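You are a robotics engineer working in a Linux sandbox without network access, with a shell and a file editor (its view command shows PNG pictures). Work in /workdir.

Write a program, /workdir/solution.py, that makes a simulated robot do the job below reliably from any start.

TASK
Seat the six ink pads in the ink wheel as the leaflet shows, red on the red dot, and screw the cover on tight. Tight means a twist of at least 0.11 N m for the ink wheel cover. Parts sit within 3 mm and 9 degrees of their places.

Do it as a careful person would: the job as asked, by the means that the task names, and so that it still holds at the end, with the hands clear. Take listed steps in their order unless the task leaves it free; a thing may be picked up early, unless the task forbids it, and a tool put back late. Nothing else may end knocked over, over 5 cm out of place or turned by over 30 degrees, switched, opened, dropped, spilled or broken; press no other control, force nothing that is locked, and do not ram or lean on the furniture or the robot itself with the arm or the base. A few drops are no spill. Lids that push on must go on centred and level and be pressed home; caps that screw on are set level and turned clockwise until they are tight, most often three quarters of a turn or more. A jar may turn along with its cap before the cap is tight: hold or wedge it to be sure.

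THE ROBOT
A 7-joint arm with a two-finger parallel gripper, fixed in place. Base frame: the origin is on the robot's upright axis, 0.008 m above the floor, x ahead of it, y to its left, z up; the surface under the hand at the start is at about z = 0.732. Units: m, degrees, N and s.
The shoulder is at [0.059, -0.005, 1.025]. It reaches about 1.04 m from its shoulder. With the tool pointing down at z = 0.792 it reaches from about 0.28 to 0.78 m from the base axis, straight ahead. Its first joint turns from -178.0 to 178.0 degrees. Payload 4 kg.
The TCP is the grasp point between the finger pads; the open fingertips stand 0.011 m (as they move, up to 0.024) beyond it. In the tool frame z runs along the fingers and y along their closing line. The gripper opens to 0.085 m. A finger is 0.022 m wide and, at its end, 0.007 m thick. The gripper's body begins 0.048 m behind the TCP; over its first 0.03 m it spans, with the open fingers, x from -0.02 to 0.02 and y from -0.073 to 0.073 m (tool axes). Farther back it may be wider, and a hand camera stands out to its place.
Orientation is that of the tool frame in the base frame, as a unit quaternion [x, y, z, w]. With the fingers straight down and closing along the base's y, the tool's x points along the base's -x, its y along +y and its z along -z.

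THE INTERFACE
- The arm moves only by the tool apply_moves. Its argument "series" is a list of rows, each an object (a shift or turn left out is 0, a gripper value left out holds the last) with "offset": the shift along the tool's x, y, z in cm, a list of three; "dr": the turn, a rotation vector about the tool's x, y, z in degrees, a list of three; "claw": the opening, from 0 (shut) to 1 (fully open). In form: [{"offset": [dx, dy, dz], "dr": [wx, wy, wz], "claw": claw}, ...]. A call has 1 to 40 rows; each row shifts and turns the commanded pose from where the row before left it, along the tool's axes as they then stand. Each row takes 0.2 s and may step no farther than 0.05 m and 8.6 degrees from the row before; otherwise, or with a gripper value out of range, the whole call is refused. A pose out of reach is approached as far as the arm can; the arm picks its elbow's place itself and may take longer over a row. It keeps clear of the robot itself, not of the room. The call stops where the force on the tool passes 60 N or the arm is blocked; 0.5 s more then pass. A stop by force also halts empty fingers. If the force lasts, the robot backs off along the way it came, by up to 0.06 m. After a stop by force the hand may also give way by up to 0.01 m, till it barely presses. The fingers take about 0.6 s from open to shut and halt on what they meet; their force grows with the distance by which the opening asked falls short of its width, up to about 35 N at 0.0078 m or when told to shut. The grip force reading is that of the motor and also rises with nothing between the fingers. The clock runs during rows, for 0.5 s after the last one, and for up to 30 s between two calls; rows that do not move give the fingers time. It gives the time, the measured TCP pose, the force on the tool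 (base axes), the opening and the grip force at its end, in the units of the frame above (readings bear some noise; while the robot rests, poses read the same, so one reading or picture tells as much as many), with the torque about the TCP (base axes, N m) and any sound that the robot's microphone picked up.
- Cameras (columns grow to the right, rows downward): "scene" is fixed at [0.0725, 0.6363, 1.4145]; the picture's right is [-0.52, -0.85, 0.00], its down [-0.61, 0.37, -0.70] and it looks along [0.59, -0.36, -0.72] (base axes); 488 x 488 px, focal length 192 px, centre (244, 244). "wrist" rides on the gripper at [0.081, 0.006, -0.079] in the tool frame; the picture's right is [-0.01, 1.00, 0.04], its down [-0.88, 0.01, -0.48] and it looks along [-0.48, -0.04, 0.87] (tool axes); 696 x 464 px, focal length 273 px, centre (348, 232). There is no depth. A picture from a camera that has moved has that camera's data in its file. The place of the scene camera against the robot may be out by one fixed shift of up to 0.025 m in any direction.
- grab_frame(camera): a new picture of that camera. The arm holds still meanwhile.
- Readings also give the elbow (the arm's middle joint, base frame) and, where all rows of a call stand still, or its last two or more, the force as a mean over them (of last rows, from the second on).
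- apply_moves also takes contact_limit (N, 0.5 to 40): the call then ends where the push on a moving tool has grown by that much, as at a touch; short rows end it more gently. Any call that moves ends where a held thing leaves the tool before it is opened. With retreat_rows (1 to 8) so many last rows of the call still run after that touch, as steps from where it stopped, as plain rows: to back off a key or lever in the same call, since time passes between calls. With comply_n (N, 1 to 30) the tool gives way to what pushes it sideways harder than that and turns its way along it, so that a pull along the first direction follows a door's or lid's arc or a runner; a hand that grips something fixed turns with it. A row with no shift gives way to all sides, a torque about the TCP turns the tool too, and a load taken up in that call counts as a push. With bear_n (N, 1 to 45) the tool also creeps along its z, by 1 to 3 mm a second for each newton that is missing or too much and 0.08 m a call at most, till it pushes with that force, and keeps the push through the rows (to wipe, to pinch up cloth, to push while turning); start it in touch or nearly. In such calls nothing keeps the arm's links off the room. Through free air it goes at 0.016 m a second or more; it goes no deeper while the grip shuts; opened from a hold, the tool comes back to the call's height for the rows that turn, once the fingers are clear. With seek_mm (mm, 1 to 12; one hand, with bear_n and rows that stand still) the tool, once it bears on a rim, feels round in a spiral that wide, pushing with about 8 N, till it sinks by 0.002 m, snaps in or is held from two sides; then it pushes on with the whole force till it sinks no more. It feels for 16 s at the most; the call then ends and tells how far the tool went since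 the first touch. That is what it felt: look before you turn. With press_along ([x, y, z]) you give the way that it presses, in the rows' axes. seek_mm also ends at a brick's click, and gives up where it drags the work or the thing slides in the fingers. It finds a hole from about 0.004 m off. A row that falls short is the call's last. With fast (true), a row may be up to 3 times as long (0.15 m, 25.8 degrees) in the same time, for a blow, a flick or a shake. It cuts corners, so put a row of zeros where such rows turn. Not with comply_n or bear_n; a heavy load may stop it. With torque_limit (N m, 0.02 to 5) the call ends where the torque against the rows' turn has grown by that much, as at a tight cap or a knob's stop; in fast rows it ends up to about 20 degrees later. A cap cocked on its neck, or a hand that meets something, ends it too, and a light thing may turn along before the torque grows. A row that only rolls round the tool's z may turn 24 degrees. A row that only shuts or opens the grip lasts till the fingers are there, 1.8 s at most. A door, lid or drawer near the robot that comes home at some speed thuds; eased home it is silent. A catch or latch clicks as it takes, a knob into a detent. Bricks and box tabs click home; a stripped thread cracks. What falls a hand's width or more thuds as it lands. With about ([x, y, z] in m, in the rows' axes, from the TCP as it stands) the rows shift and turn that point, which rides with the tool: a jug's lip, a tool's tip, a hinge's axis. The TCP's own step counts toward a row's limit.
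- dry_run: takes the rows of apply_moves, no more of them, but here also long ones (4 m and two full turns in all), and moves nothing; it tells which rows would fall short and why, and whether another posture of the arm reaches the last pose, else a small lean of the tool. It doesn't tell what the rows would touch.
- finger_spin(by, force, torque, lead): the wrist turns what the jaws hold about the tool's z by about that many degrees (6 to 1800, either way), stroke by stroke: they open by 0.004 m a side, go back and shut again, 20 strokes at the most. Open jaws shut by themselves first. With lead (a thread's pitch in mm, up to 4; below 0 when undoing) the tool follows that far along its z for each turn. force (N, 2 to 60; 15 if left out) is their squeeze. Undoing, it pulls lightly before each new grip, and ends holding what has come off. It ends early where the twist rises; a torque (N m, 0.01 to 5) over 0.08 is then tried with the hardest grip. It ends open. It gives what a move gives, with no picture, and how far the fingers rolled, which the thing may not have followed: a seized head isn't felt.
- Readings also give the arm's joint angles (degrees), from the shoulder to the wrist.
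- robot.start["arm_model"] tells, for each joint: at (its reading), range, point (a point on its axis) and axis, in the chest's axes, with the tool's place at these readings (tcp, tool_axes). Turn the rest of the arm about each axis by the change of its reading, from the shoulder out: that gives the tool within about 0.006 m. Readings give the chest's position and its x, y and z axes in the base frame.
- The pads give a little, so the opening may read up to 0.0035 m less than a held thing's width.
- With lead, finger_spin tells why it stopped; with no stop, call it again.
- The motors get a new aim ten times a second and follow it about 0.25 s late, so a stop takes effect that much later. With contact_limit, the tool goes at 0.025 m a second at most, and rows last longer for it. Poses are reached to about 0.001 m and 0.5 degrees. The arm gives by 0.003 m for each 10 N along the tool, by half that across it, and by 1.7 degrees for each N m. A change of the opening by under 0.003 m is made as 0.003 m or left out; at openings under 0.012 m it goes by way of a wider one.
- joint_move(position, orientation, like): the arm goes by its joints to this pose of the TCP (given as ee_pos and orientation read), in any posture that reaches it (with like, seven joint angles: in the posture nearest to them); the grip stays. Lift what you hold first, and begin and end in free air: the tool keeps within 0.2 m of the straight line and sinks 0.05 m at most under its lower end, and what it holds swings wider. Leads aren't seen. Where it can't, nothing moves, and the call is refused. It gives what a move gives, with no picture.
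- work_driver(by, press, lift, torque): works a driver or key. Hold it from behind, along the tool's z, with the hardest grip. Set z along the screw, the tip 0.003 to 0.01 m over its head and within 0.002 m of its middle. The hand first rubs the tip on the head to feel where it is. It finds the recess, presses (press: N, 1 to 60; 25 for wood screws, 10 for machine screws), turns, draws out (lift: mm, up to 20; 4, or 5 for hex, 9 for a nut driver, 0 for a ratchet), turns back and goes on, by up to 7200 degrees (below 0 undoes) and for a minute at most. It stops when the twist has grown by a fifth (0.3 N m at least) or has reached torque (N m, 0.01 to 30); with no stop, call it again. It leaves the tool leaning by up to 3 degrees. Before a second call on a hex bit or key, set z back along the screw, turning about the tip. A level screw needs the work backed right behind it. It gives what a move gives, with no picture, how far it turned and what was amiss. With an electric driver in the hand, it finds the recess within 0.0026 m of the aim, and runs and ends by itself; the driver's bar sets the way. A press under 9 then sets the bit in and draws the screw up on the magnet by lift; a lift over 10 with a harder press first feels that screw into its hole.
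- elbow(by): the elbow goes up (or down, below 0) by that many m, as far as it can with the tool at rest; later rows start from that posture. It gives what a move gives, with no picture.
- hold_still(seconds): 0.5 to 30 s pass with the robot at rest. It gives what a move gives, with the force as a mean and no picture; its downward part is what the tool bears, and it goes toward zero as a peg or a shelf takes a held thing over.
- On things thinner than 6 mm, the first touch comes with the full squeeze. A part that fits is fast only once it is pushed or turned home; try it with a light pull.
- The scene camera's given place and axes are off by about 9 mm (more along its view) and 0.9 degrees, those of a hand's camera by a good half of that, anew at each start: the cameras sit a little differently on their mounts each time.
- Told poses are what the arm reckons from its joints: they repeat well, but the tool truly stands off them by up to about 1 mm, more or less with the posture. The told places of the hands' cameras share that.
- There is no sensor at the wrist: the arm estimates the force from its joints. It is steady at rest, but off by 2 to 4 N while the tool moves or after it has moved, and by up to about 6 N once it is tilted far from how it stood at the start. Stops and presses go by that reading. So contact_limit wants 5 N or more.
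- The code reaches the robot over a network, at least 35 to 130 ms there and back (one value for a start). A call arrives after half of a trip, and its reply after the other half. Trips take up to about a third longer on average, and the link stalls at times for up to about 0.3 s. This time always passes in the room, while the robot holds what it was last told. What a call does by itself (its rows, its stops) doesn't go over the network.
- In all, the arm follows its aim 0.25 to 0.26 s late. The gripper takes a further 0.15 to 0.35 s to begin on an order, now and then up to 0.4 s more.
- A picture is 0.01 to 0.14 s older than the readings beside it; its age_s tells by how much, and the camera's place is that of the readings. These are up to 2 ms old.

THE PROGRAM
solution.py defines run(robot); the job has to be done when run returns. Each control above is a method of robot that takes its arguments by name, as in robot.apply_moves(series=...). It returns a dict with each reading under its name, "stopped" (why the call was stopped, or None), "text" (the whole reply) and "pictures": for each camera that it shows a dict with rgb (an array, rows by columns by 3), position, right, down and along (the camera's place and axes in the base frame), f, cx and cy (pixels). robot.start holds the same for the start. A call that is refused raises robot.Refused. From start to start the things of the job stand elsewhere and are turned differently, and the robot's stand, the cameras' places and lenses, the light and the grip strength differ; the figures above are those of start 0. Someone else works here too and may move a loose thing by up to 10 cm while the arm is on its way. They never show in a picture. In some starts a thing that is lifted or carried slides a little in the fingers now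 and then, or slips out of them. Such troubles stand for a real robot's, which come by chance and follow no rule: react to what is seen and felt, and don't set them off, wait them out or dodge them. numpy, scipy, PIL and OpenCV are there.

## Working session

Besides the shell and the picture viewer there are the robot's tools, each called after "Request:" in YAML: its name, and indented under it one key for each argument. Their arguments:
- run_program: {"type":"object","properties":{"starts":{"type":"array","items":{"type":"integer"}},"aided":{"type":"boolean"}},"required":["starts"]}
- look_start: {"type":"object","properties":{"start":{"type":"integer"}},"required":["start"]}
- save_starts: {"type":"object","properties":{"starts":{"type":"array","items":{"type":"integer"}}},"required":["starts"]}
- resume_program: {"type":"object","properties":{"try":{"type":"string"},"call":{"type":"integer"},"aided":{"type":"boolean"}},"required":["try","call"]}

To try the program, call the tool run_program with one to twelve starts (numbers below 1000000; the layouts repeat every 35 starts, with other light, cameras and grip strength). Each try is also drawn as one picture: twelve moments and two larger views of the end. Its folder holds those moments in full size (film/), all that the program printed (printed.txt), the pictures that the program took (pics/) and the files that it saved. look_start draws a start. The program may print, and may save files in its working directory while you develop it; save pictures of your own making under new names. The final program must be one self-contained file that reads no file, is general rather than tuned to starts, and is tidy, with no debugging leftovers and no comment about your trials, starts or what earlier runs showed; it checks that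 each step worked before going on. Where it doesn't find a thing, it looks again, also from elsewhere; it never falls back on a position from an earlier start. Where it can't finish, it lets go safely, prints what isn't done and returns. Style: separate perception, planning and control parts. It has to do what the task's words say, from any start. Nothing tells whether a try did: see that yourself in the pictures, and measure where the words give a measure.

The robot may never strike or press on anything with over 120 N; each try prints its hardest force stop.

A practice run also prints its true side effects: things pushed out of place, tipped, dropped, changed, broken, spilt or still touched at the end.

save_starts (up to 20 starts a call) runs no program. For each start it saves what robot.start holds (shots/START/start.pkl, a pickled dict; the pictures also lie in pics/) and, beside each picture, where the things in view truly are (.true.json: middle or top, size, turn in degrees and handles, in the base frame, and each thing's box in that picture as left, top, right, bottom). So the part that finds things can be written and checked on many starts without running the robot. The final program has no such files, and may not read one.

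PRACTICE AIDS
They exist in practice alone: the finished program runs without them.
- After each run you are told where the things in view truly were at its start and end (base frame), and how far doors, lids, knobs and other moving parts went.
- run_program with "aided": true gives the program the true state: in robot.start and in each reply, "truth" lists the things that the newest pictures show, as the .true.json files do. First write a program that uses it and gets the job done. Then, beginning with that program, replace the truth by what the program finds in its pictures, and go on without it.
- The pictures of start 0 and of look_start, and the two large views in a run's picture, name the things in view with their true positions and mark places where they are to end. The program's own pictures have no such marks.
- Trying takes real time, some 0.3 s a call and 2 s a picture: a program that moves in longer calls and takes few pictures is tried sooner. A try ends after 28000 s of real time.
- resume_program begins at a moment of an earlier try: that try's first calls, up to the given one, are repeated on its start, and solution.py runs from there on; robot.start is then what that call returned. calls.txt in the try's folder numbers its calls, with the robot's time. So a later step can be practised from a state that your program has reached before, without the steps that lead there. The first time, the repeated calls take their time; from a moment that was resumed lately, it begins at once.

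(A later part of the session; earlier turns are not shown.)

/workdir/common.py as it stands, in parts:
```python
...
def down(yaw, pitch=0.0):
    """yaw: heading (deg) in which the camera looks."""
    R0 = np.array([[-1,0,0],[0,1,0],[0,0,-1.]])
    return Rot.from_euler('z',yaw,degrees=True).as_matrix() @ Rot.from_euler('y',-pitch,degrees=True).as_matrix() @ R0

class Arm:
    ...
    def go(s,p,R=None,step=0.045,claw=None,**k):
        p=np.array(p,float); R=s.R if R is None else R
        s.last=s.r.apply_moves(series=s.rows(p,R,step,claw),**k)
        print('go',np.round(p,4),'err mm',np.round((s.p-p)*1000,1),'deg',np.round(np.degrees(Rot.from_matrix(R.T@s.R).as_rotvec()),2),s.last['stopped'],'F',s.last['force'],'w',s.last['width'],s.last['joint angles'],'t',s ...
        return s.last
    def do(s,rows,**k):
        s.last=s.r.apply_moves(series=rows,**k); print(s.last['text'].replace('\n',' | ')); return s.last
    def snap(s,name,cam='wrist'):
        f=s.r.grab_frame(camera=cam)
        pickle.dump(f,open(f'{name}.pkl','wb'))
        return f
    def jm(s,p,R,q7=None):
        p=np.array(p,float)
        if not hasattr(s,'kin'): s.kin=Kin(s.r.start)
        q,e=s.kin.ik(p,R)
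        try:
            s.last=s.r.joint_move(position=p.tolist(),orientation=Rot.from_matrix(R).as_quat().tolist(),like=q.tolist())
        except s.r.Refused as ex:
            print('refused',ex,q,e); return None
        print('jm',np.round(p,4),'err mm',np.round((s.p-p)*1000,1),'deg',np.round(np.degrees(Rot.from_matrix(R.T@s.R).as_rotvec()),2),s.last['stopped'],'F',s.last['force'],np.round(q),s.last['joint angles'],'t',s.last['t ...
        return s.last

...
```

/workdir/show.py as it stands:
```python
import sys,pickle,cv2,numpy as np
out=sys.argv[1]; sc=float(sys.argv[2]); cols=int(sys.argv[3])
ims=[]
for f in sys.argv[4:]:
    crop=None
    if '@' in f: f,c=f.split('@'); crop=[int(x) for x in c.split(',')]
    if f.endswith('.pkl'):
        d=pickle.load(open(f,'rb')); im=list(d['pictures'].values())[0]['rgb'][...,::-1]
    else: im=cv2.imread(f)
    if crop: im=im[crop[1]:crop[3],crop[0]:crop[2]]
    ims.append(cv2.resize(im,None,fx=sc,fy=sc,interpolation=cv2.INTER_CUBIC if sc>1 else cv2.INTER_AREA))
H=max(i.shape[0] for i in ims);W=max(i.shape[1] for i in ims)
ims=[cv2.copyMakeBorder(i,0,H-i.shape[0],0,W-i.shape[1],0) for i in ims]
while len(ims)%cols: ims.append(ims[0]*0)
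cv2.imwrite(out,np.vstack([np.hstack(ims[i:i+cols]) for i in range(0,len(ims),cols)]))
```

View /workdir/pics/a.png

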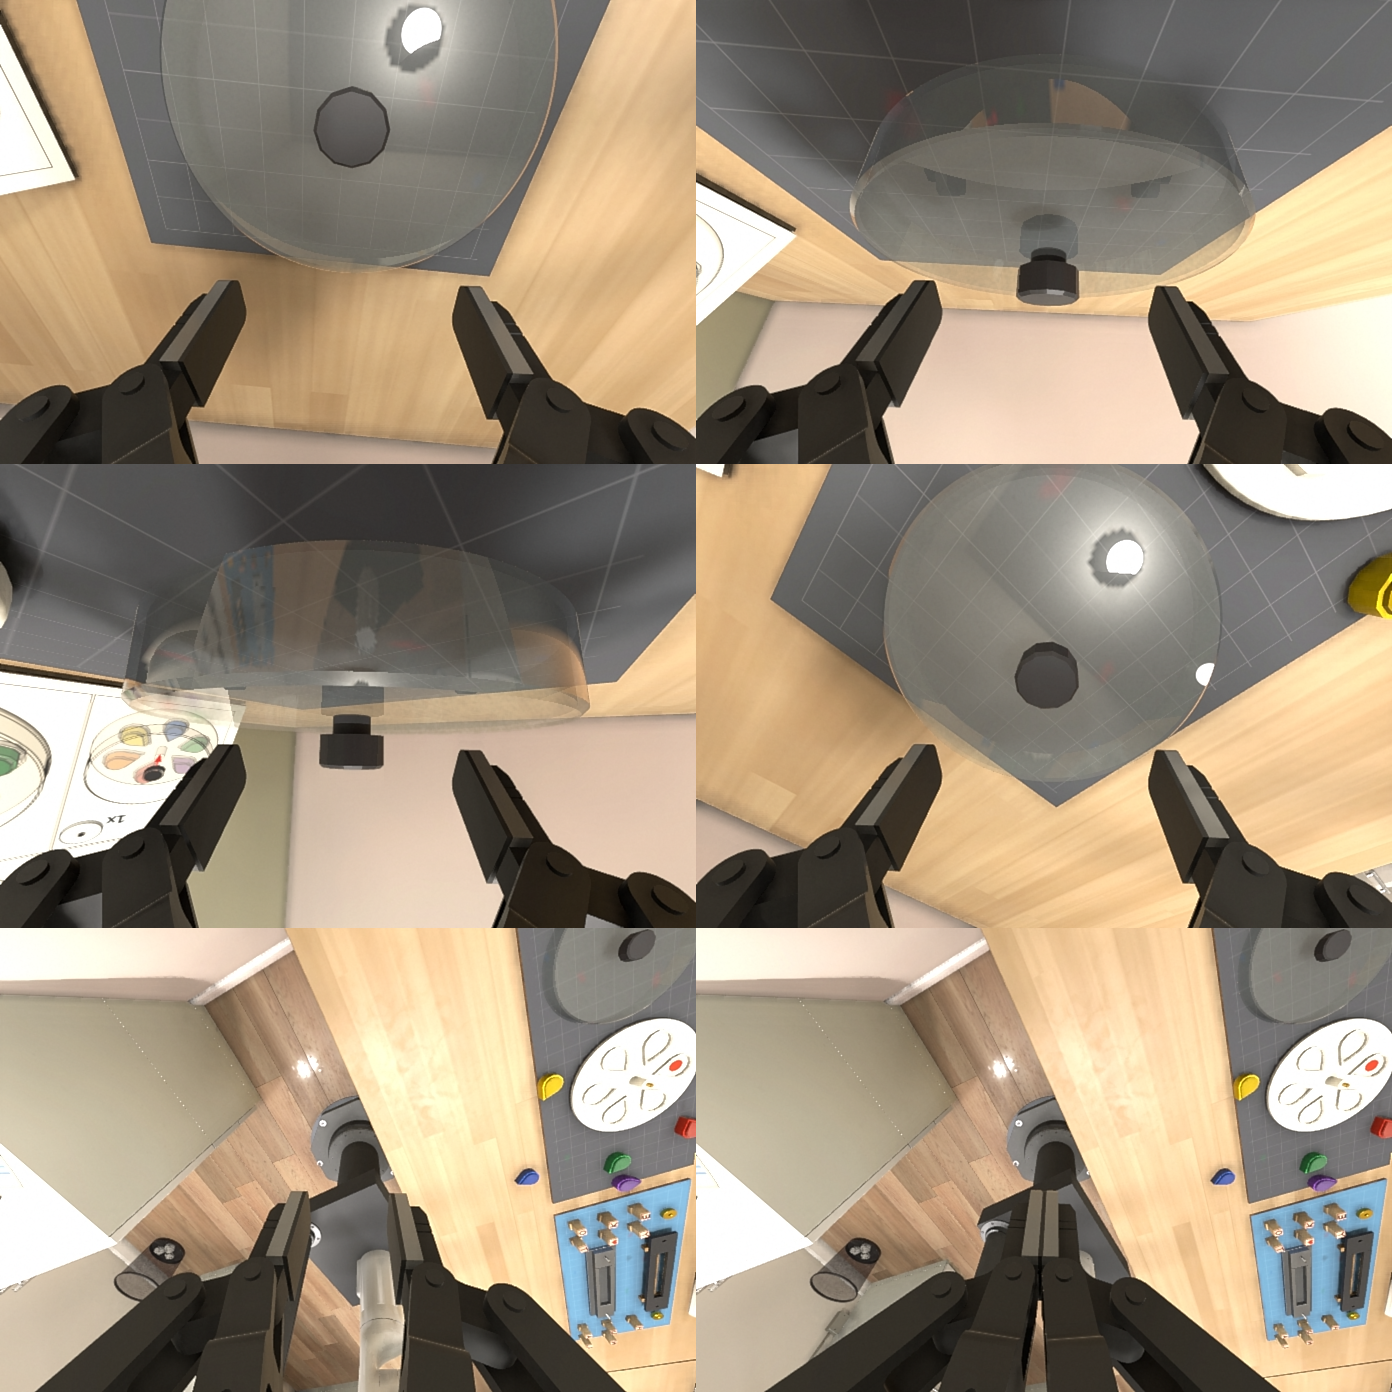

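View /workdir/pics/b.png

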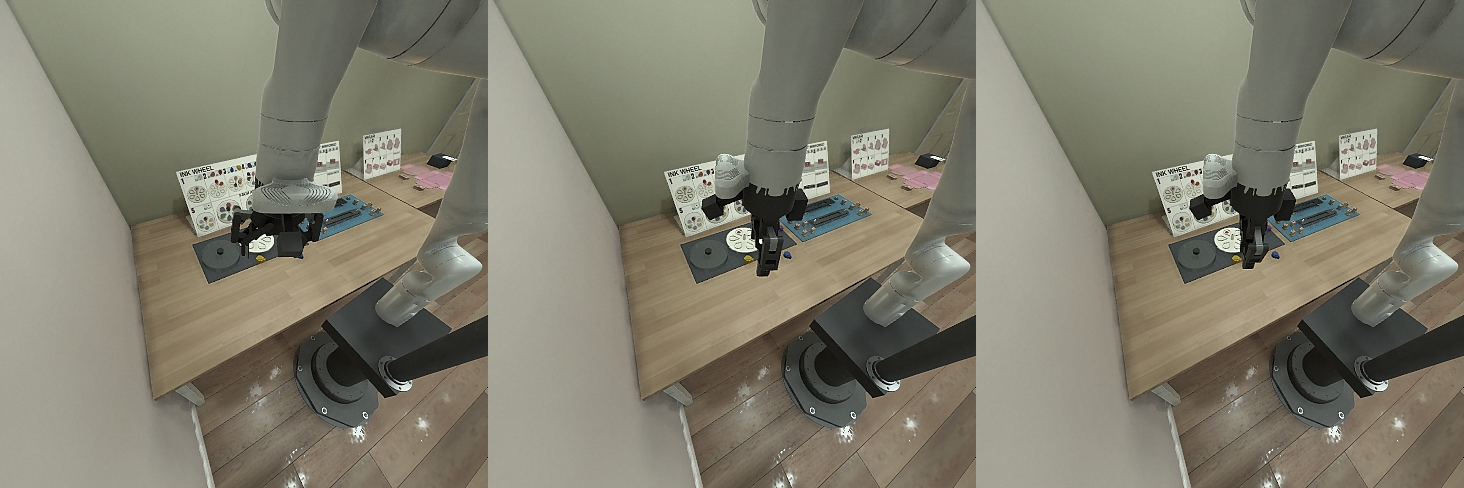

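View /workdir/runs/005_start0/film.png

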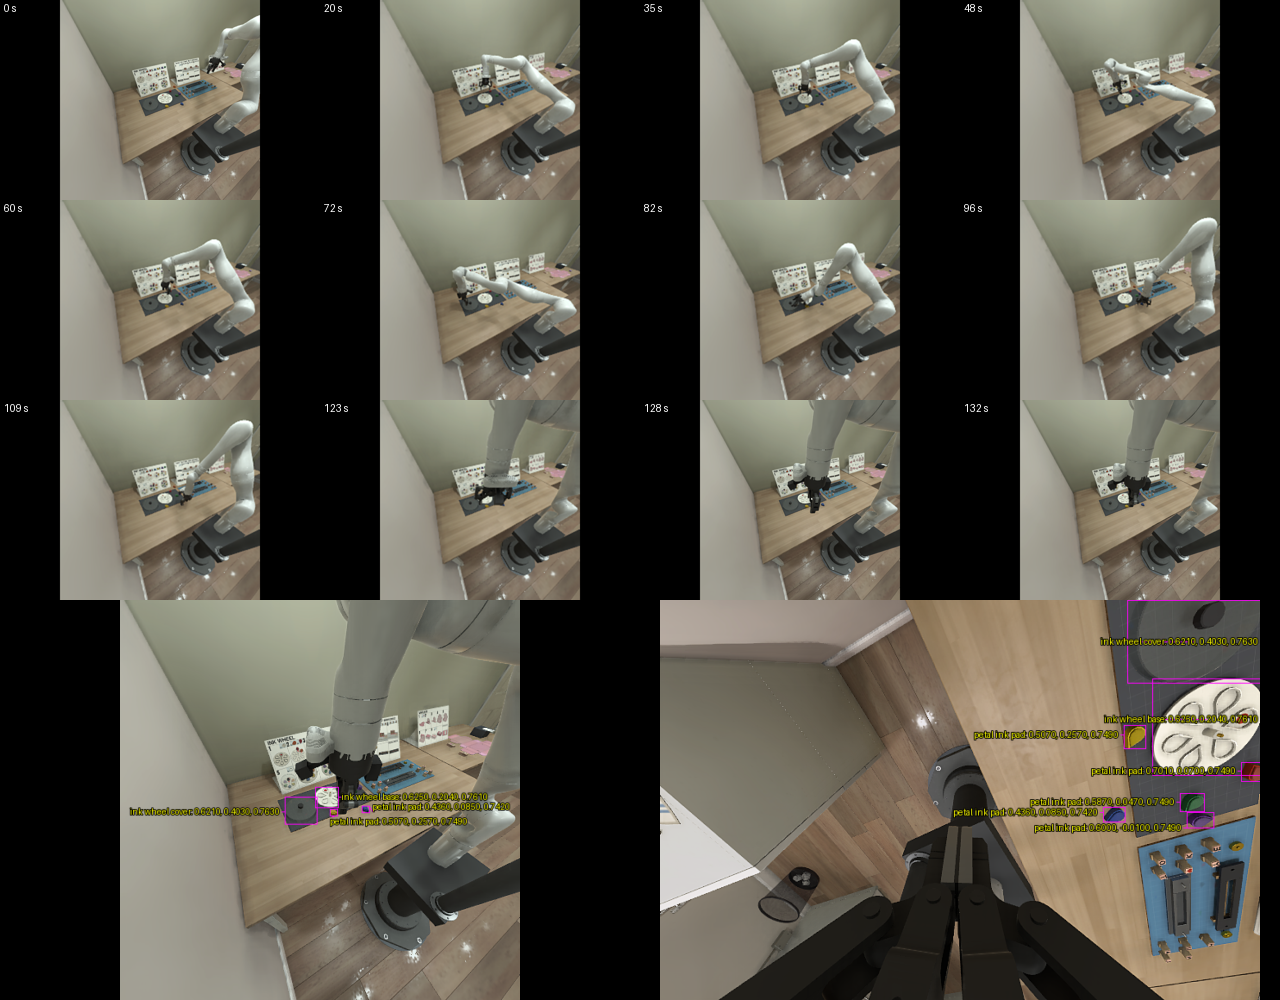

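```bash
cd /workdir; cat > cal0.py <<'E'
import pickle,numpy as np,cv2
from scipy.spatial.transform import Rotation as Rot
from scipy.optimize import least_squares
from scipy.ndimage import map_coordinates
np.set_printoptions(precision=4,suppress=True,linewidth=200)
def load(f):
    return list(pickle.load(open(f,'rb'))['pictures'].values())[0]
def pose(v,d):
    R=Rot.from_matrix(np.array([v['right'],v['down'],v['along']]).T).as_matrix()
    return v['position']+R@d[:3],R@Rot.from_rotvec(d[3:6]).as_matrix()
def proj(v,d,X):
    c,R=pose(v,d);x=(np.atleast_2d(X)-c)@R
    n=x[:,:2]/x[:,2:]; n=n*(1+d[7]*(n**2).sum(1,keepdims=True))
    return n*v['f']*(1+d[6])+[v['cx']-.5,v['cy']-.5]
def back(v,d,uv,z):
    c,R=pose(v,d);n=(np.atleast_2d(uv)-[v['cx']-.5,v['cy']-.5])/(v['f']*(1+d[6]));n0=n
    for i in range(3): n=n0/(1+d[7]*(n**2).sum(1,keepdims=True))
    r=np.c_[n,np.ones(len(n))]@R.T
    return c+r*((z-c[2])/r[:,2:])
def ring(c,r,n=180):
    a=np.arange(n)*2*np.pi/n;return np.c_[c[0]+r*np.cos(a),c[1]+r*np.sin(a),np.full(n,c[2])]
def rim(v,d,c,r,w):
    X=ring(c,r);u=proj(v,d,X);t=np.roll(u,-1,0)-np.roll(u,1,0);n=np.c_[t[:,1],-t[:,0]];n/=np.linalg.norm(n,axis=1)[:,None]
    n*=np.sign(((proj(v,d,ring(c,r*1.01))-u)*n).sum(1))[:,None]
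    g=v['rgb'].min(2).astype(float);s=np.arange(-w,w+.01,.25)
    P=u[:,None]+s[None,:,None]*n[:,None];I=map_coordinates(g,[P[...,1],P[...,0]],order=1,cval=np.nan)
    out=[];cam=pose(v,d)[0]
    for i in range(len(X)):
        if np.isnan(I[i]).any() or (X[i]-c)[:2]@(cam-X[i])[:2]>0: continue
        G=I[i,:-8]-I[i,8:];k=G.argmax()
        if G[k]<60 or k<6 or k>len(G)-7: continue
        seg=I[i,k-6:k+15];gr=np.maximum(-np.diff(seg),0)**2
        if seg[-1]>150: continue
        out.append(np.r_[u[i]+n[i]*((s[k-6:k+14]+.125)@gr/gr.sum()),n[i]])
    return np.array(out)
def dot(v,d,X):
    u=proj(v,d,X)[0];im=v['rgb'].astype(float);red=(im[...,0]-im[...,1])/(im[...,0]+10)
    m=(red>0.35).astype('u1');n,l,st,ce=cv2.connectedComponentsWithStats(m)
    k=1+np.argmin(np.linalg.norm(ce[1:]-u,axis=1)+1e3*(st[1:,4]<30))
    return np.argwhere(l==k)[:,::-1].astype(float)
def rect(v,d,c,z,half,res,yaw=0):
    s=np.arange(-half,half,res)+res/2;x,y=np.meshgrid(s,-s);ca,sa=np.cos(yaw),np.sin(yaw)
    u=proj(v,d,np.c_[c[0]+ca*x.ravel()-sa*y.ravel(),c[1]+sa*x.ravel()+ca*y.ravel(),np.full(x.size,z)]).astype('f4').reshape(*x.shape,2)
    return cv2.remap(v['rgb'],u[...,0],u[...,1],cv2.INTER_CUBIC)
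if __name__=='__main__':
  V=[load(f'runs/005_start0/w{i}.pkl') for i in range(10)]
  for free in (0,1,2):
    x=np.r_[np.zeros(8),.625,.204,.745,.089,.68,.2,0]
    for w in (20,8,6):
        E=[rim(v,x[:8],x[8:11],x[11],w) for v in V];D=[dot(v,x[:8],np.r_[x[12:14],x[10]]) for v in V]
        def res(x,sp=False):
            o=[]
            for v,e,dd in zip(V,E,D):
                o.append(1000*(np.linalg.norm(back(v,x[:8],e[:,:2]-x[14]*e[:,2:],x[10])[:,:2]-x[8:10],axis=1)-x[11]))
                o.append(4000*(back(v,x[:8],dd.mean(0),x[10])[0,:2]-x[12:14]))
            if sp: return o
            return np.concatenate(o+[x[6:8]*(1e6 if free<2 else 0),x[14:]*(1e4 if free<1 else 0)])
        x=least_squares(res,x,loss='soft_l1',f_scale=.3,x_scale=.001).x
    print(x[:3]*1000,np.degrees(x[3:6]),x[6:8],x[8:],np.linalg.norm(x[12:14]-x[8:10]),np.degrees(np.arctan2(*(x[12:14]-x[8:10])[::-1])))
    o=res(x,1)
    print([(len(a),round(float(np.median(abs(a))),2)) for a in o[::2]]);print(np.array(o[1::2]).T/4)
    if free==1: np.save('x5.npy',x)
E
python3 cal0.py
```

```text
[-3.0508  0.6412  6.6424] [-0.116   0.1947 -0.9893] [0. 0.] [0.6244 0.2041 0.75   0.0895 0.6817 0.1994 0.    ] 0.05756336810902728 -4.692970711399348
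[(180, 0.07), (151, 0.11), (180, 0.16), (151, 0.13), (157, 0.14), (143, 0.05), (151, 0.05), (180, 0.11), (151, 0.05), (180, 0.27)]
[[-0.3404 -0.12   -0.1187  0.0799  0.1081  0.326   0.0965 -0.2342 -0.0688  0.4063]
 [ 0.0054  0.1167  0.2462  0.1324  0.0265 -0.0771 -0.2385 -0.3523 -0.1702  0.0422]]
[-3.101   0.5869  7.4948] [-0.1122  0.214  -1.004 ] [-0.  0.] [0.6244 0.2041 0.7499 0.0887 0.6815 0.1993 0.6047] 0.05736605766905578 -4.735417343088198
[(180, 0.07), (151, 0.1), (180, 0.18), (151, 0.12), (157, 0.1), (143, 0.06), (151, 0.05), (180, 0.11), (151, 0.06), (180, 0.25)]
[[-0.0784 -0.0159 -0.1215  0.0093  0.0636  0.1052  0.0099 -0.2795  0.0034  0.4438]
 [-0.0682  0.0719  0.2896  0.0311 -0.1347 -0.0321 -0.0303 -0.1048  0.0147  0.1472]]
[-3.0103  0.019   8.7772] [-0.2637  0.1841 -0.985 ] [-0.0072 -0.0016] [0.6244 0.2041 0.7497 0.0884 0.6816 0.1993 1.1418] 0.05741221459810666 -4.765645947355781
[(180, 0.07), (151, 0.11), (180, 0.14), (152, 0.12), (157, 0.1), (143, 0.05), (151, 0.06), (180, 0.11), (151, 0.05), (180, 0.28)]
[[ 0.0506  0.0116 -0.0291 -0.0266  0.0457  0.0099 -0.0618 -0.2457 -0.0046  0.5   ]
 [-0.0731  0.1009  0.2937  0.0838 -0.1619 -0.0219 -0.0566 -0.088  -0.0041  0.0957]]
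```

```bash
cd /workdir; cat > t.py <<'E'
from cal0 import *
x=np.load('x5.npy');d=x[:8];yaw=np.radians(-4.73)
V=[load(f'runs/005_start0/w{i}.pkl') for i in range(10)]
def grid(im,half,res,off=(0,0)):
    im=im.copy();n=im.shape[0]
    for k in np.arange(-100,101,5):
        p=int(round((k/1000-off[0]+half)/res));q=int(round((half-k/1000+off[1])/res))
        cv2.line(im,(p,0),(p,10),(0,0,255));cv2.putText(im,str(k),(p-8,22),0,.35,(0,0,255))
        cv2.line(im,(0,q),(10,q),(0,0,255));cv2.putText(im,str(k),(12,q+4),0,.35,(0,0,255))
        for j in np.arange(-100,101,5): cv2.circle(im,(p,int(round((half-j/1000+off[1])/res))),1,(0,0,255),-1)
    return im
ims=[]
for vi,k in ((1,3),(5,0),(6,5)):
    a=yaw+k*np.pi/3;c=x[8:10]+0.05*np.array([np.cos(a),np.sin(a)])
    print(pose(V[vi],d)[0]-np.r_[c,x[10]])
    ims.append(grid(rect(V[vi],d,c,x[10],.03,.00012,a),.03,.00012,(.05,0)))
P=[load(f'runs/005_start0/p{i}.pkl') for i in range(6)]
for i in (0,1,2):
    ims.append(grid(rect(P[i],d,[.448,.086],.7525,.03,.00012,np.radians(8)),.03,.00012));print(pose(P[i],d)[0]-[.448,.086,.7525])
cv2.imwrite('pics/a.png',np.vstack([np.hstack(ims[:3]),np.hstack(ims[3:])])[...,::-1])
E
python3 t.py;  python3 show.py pics/b.png 4 2 runs/004_start0/wheel3.pkl@260,170,440,330 runs/004_start0/pad4.pkl@260,150,440,310 runs/005_start0/c2.pkl@260,170,440,330 runs/005_start0/c1.pkl@260,170,440,330
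```

```text
[0.0118 0.022  0.1618]
[-0.0123  0.0064  0.172 ]
[-0.0004  0.0026  0.162 ]
[ 0.0075 -0.0155  0.1096]
[ 0.0462 -0.0614  0.099 ]
[-0.0314 -0.0477  0.0999]
```

View /workdir/pics/a.png

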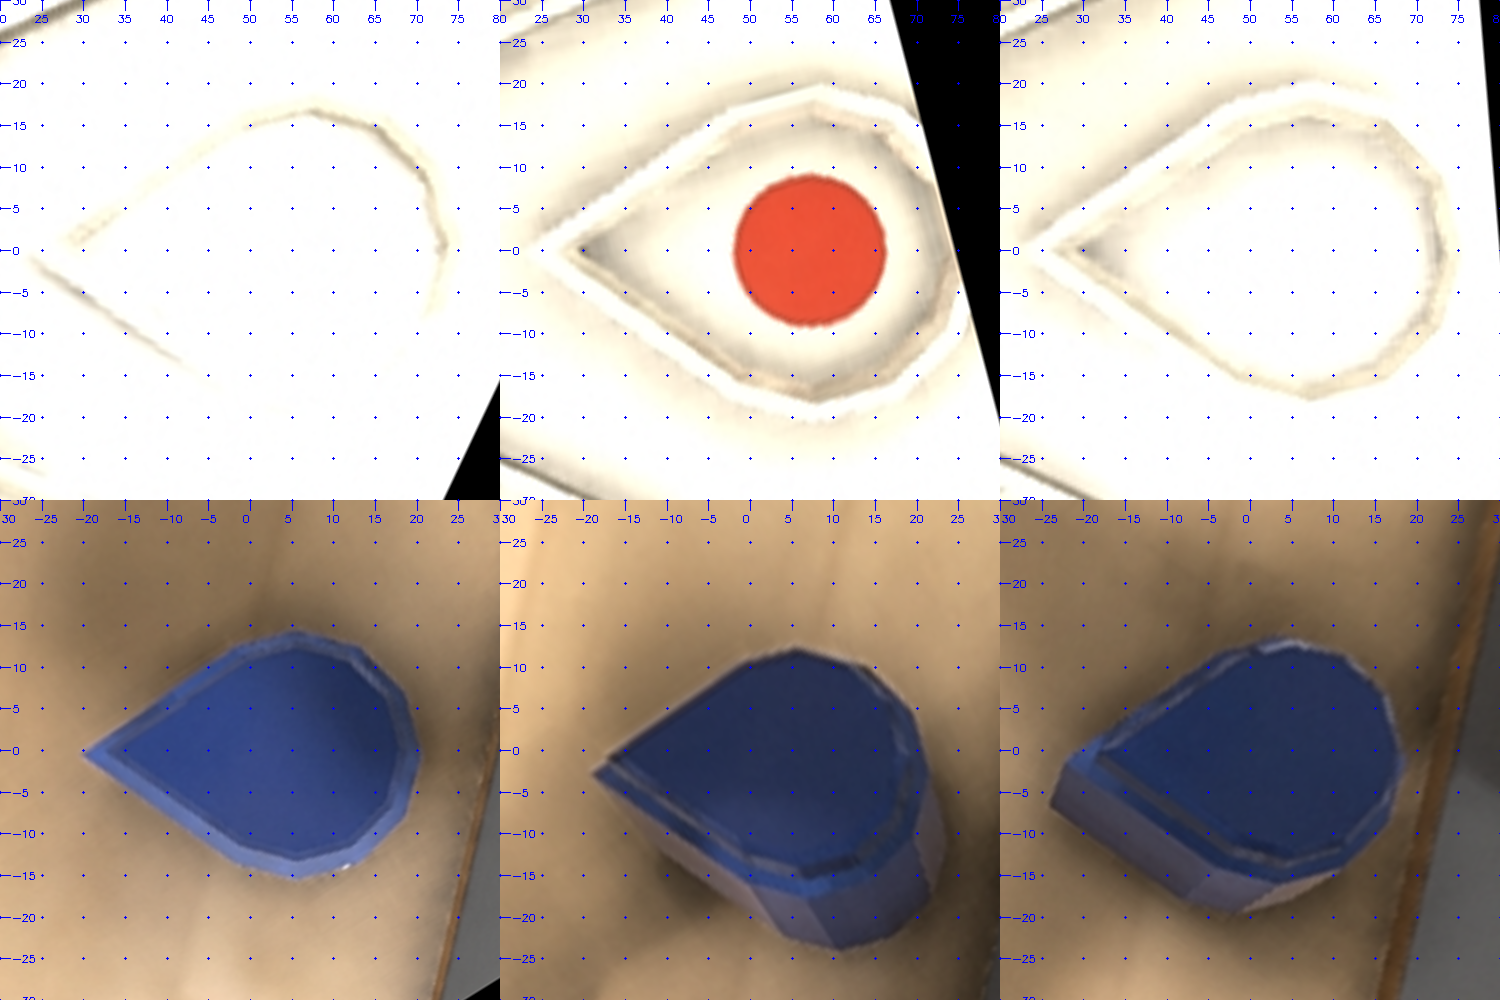

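View /workdir/pics/b.png

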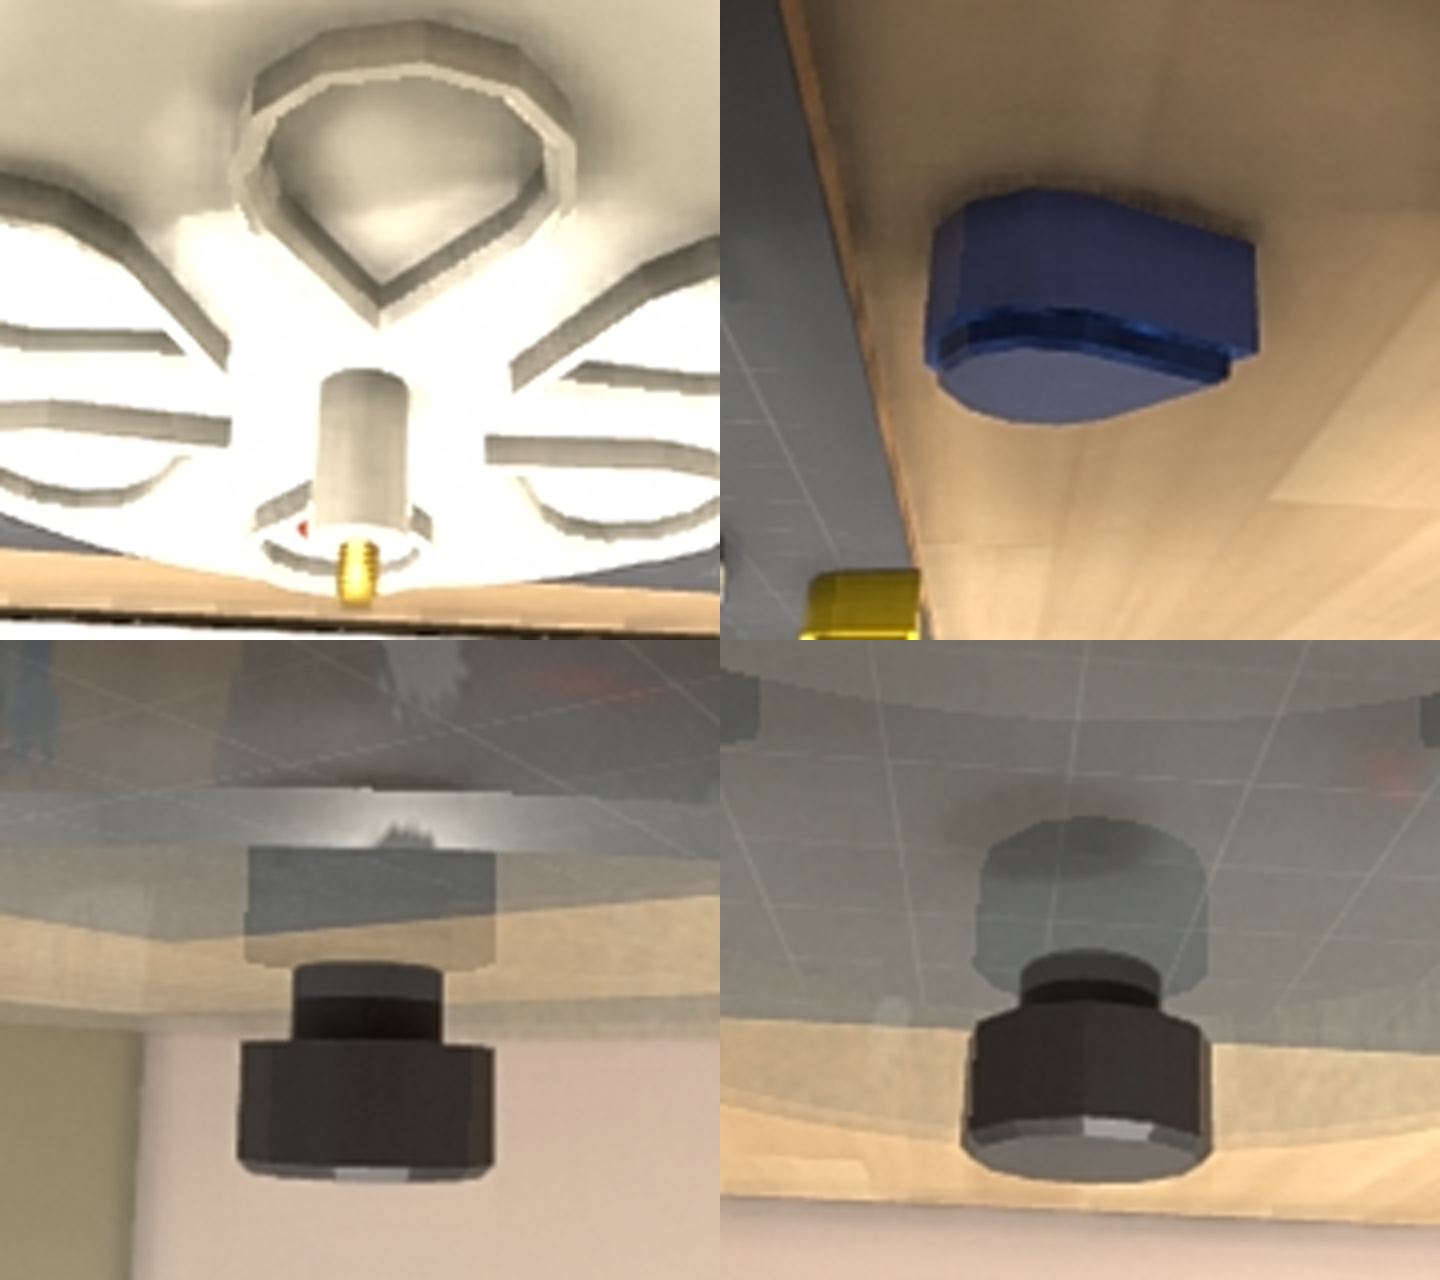

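```bash
cd /workdir; python3 - <<'E'
s=open('common.py').read()
s=s.replace("""s.last=s.r.apply_moves(series=rows,**k); print(s.last['text'].replace('\\n',' | ')); return s.last""","""s.last=s.r.apply_moves(series=rows,**k); s.say(); return s.last
    def say(s):
        print(' | '.join(l for l in s.last['text'].split('\\n') if not l.startswith(('chest','elbow','joint','orient'))))""")
s=s.replace("s.last['joint angles'],'t',s.last['t'],list(s.last.get('pictures',{})))","'t',s.last['t'])")
open('common.py','w').write(s)
E
cat > exp3.py <<'E'
def run(robot):
    a=Arm(robot)
    b=np.array([.6244,.2041]);wy=-4.73
    u=lambda d:np.array([np.cos(np.radians(d)),np.sin(np.radians(d))])
    a.jm([0.55,0.1,1.0],down(-60))
    a.do([{'claw':0}])
    def touch(name,xy,z):
        a.go([*xy,0.84],down(-60));a.go([*xy,z+0.024+0.008],down(-60))
        print('TOUCH',name);a.do([{'offset':[0,0,0.1]}]*25,contact_limit=5)
        a.do([{}]*3)
        a.go([*xy,0.84],down(-60))
    touch('mat',[.55,.12],.738)
    touch('wheel',b+0.075*u(wy+150),.75)
    touch('wall',b+0.074*u(wy+180),.756)
    touch('stud',b,.784)
    a.snap('f0')
    touch('knob',[.621,.403],.787)
    touch('cover',[.591,.373],.772)
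    pads=[((.701,.07),-165,.738),((.757,-.052),-68,.732),((.507,.257),-43,.738),((.448,.086),-82,.732),((.587,.047),-55,.738),((.6,-.01),82,.738)]
    for k,(c,yaw,z) in enumerate(pads):
        h=yaw+90;c=np.array(c)+0.0057*u(h);H=wy-60*k;t=b+0.0574*u(H)
        def cost(o):
            return max(abs((h+o-np.degrees(np.arctan2(c[1],c[0]-.06)))%360-180),abs((H+o-20)%360-180))
        o=min([15,-15,165,195],key=lambda o:abs(cost(o)-140)+100*(cost(o)>165))
        print('PAD',k,o)
        a.jm([*c,0.88],down(h+o));a.do([{'claw':0.5}])
        a.go([*c,z+0.06],down(h+o));a.go([*c,z+0.0235+0.008],down(h+o),step=.005,contact_limit=8)
        a.do([{'claw':0}]);a.go([*c,0.88],down(h+o))
        a.jm([*t,0.88],down(H+o));a.go([*t,0.75+.0315+.012],down(H+o));a.snap(f'h{k}');pickle.dump(a.last,open(f'r{k}.pkl','wb'))
        a.do([{'offset':[0,0,0.1]}]*22,contact_limit=6)
        a.do([{}]*3)
        a.do([{'claw':0.48}]);a.go([*t,0.88],down(H+o))
    a.jm([*(b+.03*u(-60)),0.86],down(-60));a.snap('done')
E
cat common.py exp3.py > solution.py
```

```text
(no output)
```

Request:
run_program:
  starts: [0]
  aided: true

```text
start 0: the program ran to its end; ended at 275 s after 113 calls; force stops 0; side effects: none; picture: runs/006_start0/film.png
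truly, at the start (base frame, m): ink wheel base middle [0.625, 0.204, 0.761], turned -95.0 degrees; petal ink pad middle [0.701, 0.07, 0.749], turned -165.0 degrees; petal ink pad middle [0.507, 0.257, 0.749], turned -43.0 degrees; petal ink pad middle [0.448, 0.086, 0.742], turned -82.0 degrees; petal ink pad middle [0.587, 0.047, 0.749], turned -55.0 degrees; petal ink pad middle [0.6, -0.01, 0.749], turned 82.0 degrees; ink wheel cover middle [0.621, 0.403, 0.763], turned 91.0 degrees; type holder middle [0.525, -0.316, 0.755], turned -95.0 degrees; letter t block middle [0.493, -0.136, 0.754], turned -86.0 degrees; heart block middle [0.55, -0.141, 0.754], turned -98.0 degrees; project board middle [0.567, -0.32, 0.735], turned -95.0 degrees; clamp frame middle [0.639, -0.326, 0.754], turned -95.0 degrees; letter y block middle [0.607, -0.146, 0.754], turned -89.0 degrees; letter o block middle [0.498, -0.083, 0.754], turned -91.0 degrees; frame rest middle [0.639, -0.326, 0.744], turned -95.0 degrees; letter k block middle [0.555, -0.088, 0.754], turned -102.0 degrees
truly, at the end (base frame, m): ink wheel base middle [0.625, 0.204, 0.761], turned -95.0 degrees; petal ink pad middle [0.676, 0.2, 0.761], turned -94.0 degrees; petal ink pad middle [0.647, 0.157, 0.761], turned -154.0 degrees; petal ink pad middle [0.596, 0.162, 0.761], turned 146.0 degrees; petal ink pad middle [0.44, 0.019, 0.742], turned -84.0 degrees; petal ink pad middle [0.603, 0.251, 0.761], turned 25.0 degrees; petal ink pad middle [0.654, 0.246, 0.761], turned -35.0 degrees; ink wheel cover middle [0.621, 0.403, 0.763], turned 91.0 degrees; project board middle [0.619, 0.239, 0.735], turned -95.0 degrees; ink wheel leaflet middle [0.899, 0.213, 0.874], turned -91.0 degrees; letter o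 block middle [0.498, -0.083, 0.754], turned -91.0 degrees; letter t block middle [0.493, -0.136, 0.754], turned -86.0 degrees
 3.66, 2.95] | wrist_torque: [-0.72, 0.04, 0.1] | width: 0.0301 | finger_force: 34.8
t: 232.8 | ee_pos: [0.6005, 0.2559, 0.784] | force: [-0.2, 3.8, 2.8] | mean force: [-0.14, 3.87, 2.62] | wrist_torque: [-0.7, 0.03, 0.1] | width: 0.0406 | finger_force: 0.1
go [0.5999 0.256  0.88  ] err mm [-0.7  0.3  0.3] deg [ 0.05  0.1  -0.19] None F [1.2, 1.0, -0.3] w 0.0406 t 234.0
PAD 5 15
jm [ 0.5944 -0.0092  0.88  ] err mm [0.  0.  0.5] deg [0.11 0.01 0.35] None F [0.2, 2.2, 2.4] [-1. 39.  0. 82.  0. 59.  8.] [-2.1, 39.1, -1.5, 81.9, 0.9, 59.0, 7.1] t 239.0
t: 239.8 | ee_pos: [0.5944, -0.0089, 0.8801] | force: [0.3, 2.6, 2.2] | mean force: [0.28, 2.4, 2.3] | wrist_torque: [-0.49, 0.1, -0.07] | width: 0.0406 | finger_force: 0.0
go [ 0.5944 -0.0092  0.798 ] err mm [0.3 0.  0.6] deg [-0.12  0.11 -0.22] None F [0.9, 1.0, 2.6] w 0.0442 t 240.8
go [ 0.5944 -0.0092  0.7695] err mm [-0.8 -0.6 -0.7] deg [-0.11 -0.01 -0.22] None F [-0.9, 1.3, 0.5] w 0.0442 t 242.6
t: 244.3 | ee_pos: [0.5934, -0.0098, 0.7691] | force: [-1.0, 1.6, 1.0] | mean force: [-0.9, 1.47, 0.9] | wrist_torque: [-0.46, -0.13, -0.06] | width: 0.0301 | finger_force: 34.8
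go [ 0.5944 -0.0092  0.88  ] err mm [0.2 0.1 0.3] deg [ 0.12 -0.11  0.35] None F [-0.1, 2.1, 3.4] w 0.0301 t 245.7
jm [0.6571 0.2513 0.88  ] err mm [-0.1 -0.8 -0.1] deg [ 0.    0.   -0.19] None F [2.9, 1.7, 3.2] [  23.   55.    0.   50.    0.   76. -132.] [23.2, 54.6, 1.5, 50.0, -1.2, 75.5, -131.6] t 253.5
go [0.6571 0.2513 0.7935] err mm [-0.   1.6  0.6] deg [ 0.23 -0.12  0.22] None F [0.6, 4.0, 2.6] w 0.0301 t 254.5
t: 258.5 | ee_pos: [0.6572, 0.2516, 0.7841] | force: [1.8, 2.7, 2.0] | wrist_torque: [-0.37, 0.19, -0.07] | width: 0.0301 | finger_force: 34.9 | stopped in row 16: the force on the tool changed by as much as was asked; the commanded pose now lies on the row's line, as far along as the tool got
t: 259.7 | ee_pos: [0.6573, 0.2517, 0.7841] | force: [1.9, 2.6, 1.7] | mean force: [1.77, 2.69, 1.75] | wrist_torque: [-0.36, 0.19, -0.08] | width: 0.0301 | finger_force: 35.0
t: 260.7 | ee_pos: [0.6573, 0.2517, 0.7841] | force: [2.1, 2.9, 1.6] | mean force: [1.93, 2.78, 1.5] | wrist_torque: [-0.35, 0.2, -0.08] | width: 0.0406 | finger_force: 0.0
go [0.6571 0.2513 0.88  ] err mm [-0.3  0.1 -0.7] deg [0.09 0.07 0.22] None F [3.2, 0.6, 0.0] w 0.0406 t 261.9
jm [0.6394 0.1781 0.86  ] err mm [ 0.1 -0.4  0.4] deg [-0.21 -0.14  0.26] None F [2.5, 2.0, 1.8] [ 17.  49.   0.  65.   0.  66. 103.] [16.5, 49.2, -0.8, 65.1, 0.7, 65.4, 102.4] t 274.5
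```

```bash
cd /workdir; R=$(ls -d runs/006*); grep -v -E '^(go|jm)' $R/printed.txt | sed -E 's/wrist_torque[^|]*\| //; s/mean force[^|]*\| //' | cut -c1-260; python3 show.py pics/a.png 1 2 $R/h[0-3].pkl $R/f0.pkl $R/done.pkl
```

```text
t: 14.6 | ee_pos: [0.5503, 0.0996, 0.9997] | force: [-0.7, 1.1, 1.5] | width: 0.0 | finger_force: 28.6
TOUCH mat
t: 19.9 | ee_pos: [0.5507, 0.1198, 0.7621] | force: [-0.1, 0.4, 1.2] | width: 0.0 | finger_force: 25.3 | stopped in row 11: the force on the tool changed by as much as was asked; the commanded pose now lies on the row's line, as far along as the tool got
t: 21.1 | ee_pos: [0.5509, 0.1197, 0.7621] | force: [-0.1, -0.3, 0.6] | width: 0.0 | finger_force: 28.2
TOUCH wheel
t: 27.6 | ee_pos: [0.5635, 0.2473, 0.7743] | force: [1.4, 0.9, 3.3] | width: 0.0 | finger_force: 28.1 | stopped in row 12: the force on the tool changed by as much as was asked; the commanded pose now lies on the row's line, as far along as the tool got
t: 28.8 | ee_pos: [0.5636, 0.2473, 0.7743] | force: [1.6, 1.0, 3.0] | width: 0.0 | finger_force: 28.1
TOUCH wall
t: 34.6 | ee_pos: [0.5511, 0.2106, 0.7805] | force: [2.4, -0.2, 1.1] | width: 0.0 | finger_force: 24.8 | stopped in row 11: the force on the tool changed by as much as was asked; the commanded pose now lies on the row's line, as far along as the tool got
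t: 35.8 | ee_pos: [0.5511, 0.2106, 0.7806] | force: [2.2, -0.4, 0.9] | width: 0.0 | finger_force: 27.9
TOUCH stud
t: 41.6 | ee_pos: [0.6249, 0.204, 0.8073] | force: [-1.0, 0.6, 3.4] | width: 0.0 | finger_force: 28.5 | stopped in row 11: the force on the tool changed by as much as was asked; the commanded pose now lies on the row's line, as far along as the tool got
t: 42.8 | ee_pos: [0.625, 0.2041, 0.8073] | force: [-0.3, 0.9, 2.7] | width: 0.0 | finger_force: 28.4
TOUCH knob
t: 49.7 | ee_pos: [0.6217, 0.4025, 0.8103] | force: [-0.2, 1.7, 3.2] | width: 0.0 | finger_force: 28.1 | stopped in row 13: the force on the tool changed by as much as was asked; the commanded pose now lies on the row's line, as far along as the tool got
t: 50.9 | ee_pos: [0.6218, 0.4025, 0.8103] | force: [-0.1, 1.5, 2.9] | width: 0.0 | finger_force: 28.2
TOUCH cover
t: 58.2 | ee_pos: [0.5918, 0.3732, 0.7901] | force: [-0.5, 2.0, 1.7] | width: 0.0 | finger_force: 24.9 | stopped in row 18: the force on the tool changed by as much as was asked; the commanded pose now lies on the row's line, as far along as the tool got
t: 59.4 | ee_pos: [0.5919, 0.3733, 0.7901] | force: [-0.3, 2.3, 1.5] | width: 0.0 | finger_force: 27.9
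PAD 0 -15
t: 65.5 | ee_pos: [0.7023, 0.0643, 0.88] | force: [0.3, 1.2, 0.9] | width: 0.0422 | finger_force: 0.0
t: 70.1 | ee_pos: [0.703, 0.0647, 0.7704] | force: [0.7, 0.3, 1.0] | width: 0.0301 | finger_force: 35.1
t: 80.3 | ee_pos: [0.682, 0.1994, 0.7829] | force: [-0.4, 0.4, 1.3] | width: 0.0301 | finger_force: 34.7 | stopped in row 17: the force on the tool changed by as much as was asked; the commanded pose now lies on the row's line, as far along as the tool got
t: 81.6 | ee_pos: [0.682, 0.1993, 0.7829] | force: [-0.3, 0.2, 1.2] | width: 0.0301 | finger_force: 34.8
t: 82.8 | ee_pos: [0.6821, 0.1993, 0.7828] | force: [-0.3, 0.3, 0.9] | width: 0.0406 | finger_force: 0.0
PAD 1 15
t: 100.4 | ee_pos: [0.7624, -0.0501, 0.88] | force: [1.2, 1.8, 1.4] | width: 0.0442 | finger_force: 0.0
t: 105.1 | ee_pos: [0.762, -0.0493, 0.7625] | force: [0.3, 3.6, 2.4] | width: 0.0301 | finger_force: 35.0
t: 125.0 | ee_pos: [0.648, 0.1533, 0.7868] | force: [0.3, 1.9, 0.6] | width: 0.0301 | finger_force: 35.4 | stopped in row 9: the force on the tool changed by as much as was asked; the commanded pose now lies on the row's line, as far along as the tool got
t: 126.2 | ee_pos: [0.648, 0.1533, 0.7867] | force: [0.2, 2.0, 0.8] | width: 0.0301 | finger_force: 34.8
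t: 127.5 | ee_pos: [0.6482, 0.1529, 0.7868] | force: [0.0, 0.7, 0.0] | width: 0.0406 | finger_force: 0.0
PAD 2 15
t: 143.5 | ee_pos: [0.5107, 0.2609, 0.88] | force: [-0.1, 0.2, 3.0] | width: 0.0406 | finger_force: 0.0
t: 149.3 | ee_pos: [0.511, 0.2617, 0.7698] | force: [0.8, 1.6, 2.1] | width: 0.0301 | finger_force: 34.7
t: 166.6 | ee_pos: [0.5919, 0.157, 0.7823] | force: [1.3, 1.6, 2.7] | width: 0.0301 | finger_force: 34.8 | stopped in row 16: the force on the tool changed by as much as was asked; the commanded pose now lies on the row's line, as far along as the tool got
t: 167.8 | ee_pos: [0.592, 0.1571, 0.7823] | force: [1.6, 1.5, 2.3] | width: 0.0301 | finger_force: 34.7
t: 168.8 | ee_pos: [0.5919, 0.1571, 0.7823] | force: [1.5, 1.7, 2.3] | width: 0.0406 | finger_force: 0.1
PAD 3 165
t: 175.9 | ee_pos: [0.4532, 0.0863, 0.8798] | force: [2.9, 2.1, 2.2] | width: 0.0435 | finger_force: 0.1
t: 179.9 | ee_pos: [0.4543, 0.0867, 0.7638] | force: [1.0, 3.9, 2.1] | width: 0.0 | finger_force: 25.2
t: 196.4 | ee_pos: [0.5668, 0.2091, 0.7744] | force: [0.5, 2.8, 3.4] | width: 0.0 | finger_force: 24.9 | stopped in row 22: the force on the tool changed by as much as was asked; the commanded pose now lies on the row's line, as far along as the tool got
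t: 197.6 | ee_pos: [0.567, 0.2091, 0.7744] | force: [0.7, 2.8, 2.8] | width: 0.0 | finger_force: 24.7
t: 199.5 | ee_pos: [0.5663, 0.209, 0.7735] | force: [-0.4, 0.3, 0.8] | width: 0.0509 | finger_force: 0.1
PAD 4 15
t: 216.3 | ee_pos: [0.5913, 0.0505, 0.8799] | force: [0.7, 1.1, 0.8] | width: 0.0413 | finger_force: 0.2
t: 220.5 | ee_pos: [0.5917, 0.0502, 0.7686] | force: [0.5, 1.4, 2.7] | width: 0.0301 | finger_force: 34.8
t: 230.4 | ee_pos: [0.6004, 0.2559, 0.784] | force: [-0.3, 3.5, 3.1] | width: 0.0301 | finger_force: 34.3 | stopped in row 15: the force on the tool changed by as much as was asked; the commanded pose now lies on the row's line, as far along as the tool got
t: 231.6 | ee_pos: [0.6005, 0.2559, 0.784] | force: [-0.3, 3.6, 2.9] | width: 0.0301 | finger_force: 34.8
t: 232.8 | ee_pos: [0.6005, 0.2559, 0.784] | force: [-0.2, 3.8, 2.8] | width: 0.0406 | finger_force: 0.1
PAD 5 15
t: 239.8 | ee_pos: [0.5944, -0.0089, 0.8801] | force: [0.3, 2.6, 2.2] | width: 0.0406 | finger_force: 0.0
t: 244.3 | ee_pos: [0.5934, -0.0098, 0.7691] | force: [-1.0, 1.6, 1.0] | width: 0.0301 | finger_force: 34.8
t: 258.5 | ee_pos: [0.6572, 0.2516, 0.7841] | force: [1.8, 2.7, 2.0] | width: 0.0301 | finger_force: 34.9 | stopped in row 16: the force on the tool changed by as much as was asked; the commanded pose now lies on the row's line, as far along as the tool got
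t: 259.7 | ee_pos: [0.6573, 0.2517, 0.7841] | force: [1.9, 2.6, 1.7] | width: 0.0301 | finger_force: 35.0
t: 260.7 | ee_pos: [0.6573, 0.2517, 0.7841] | force: [2.1, 2.9, 1.6] | width: 0.0406 | finger_force: 0.0
```

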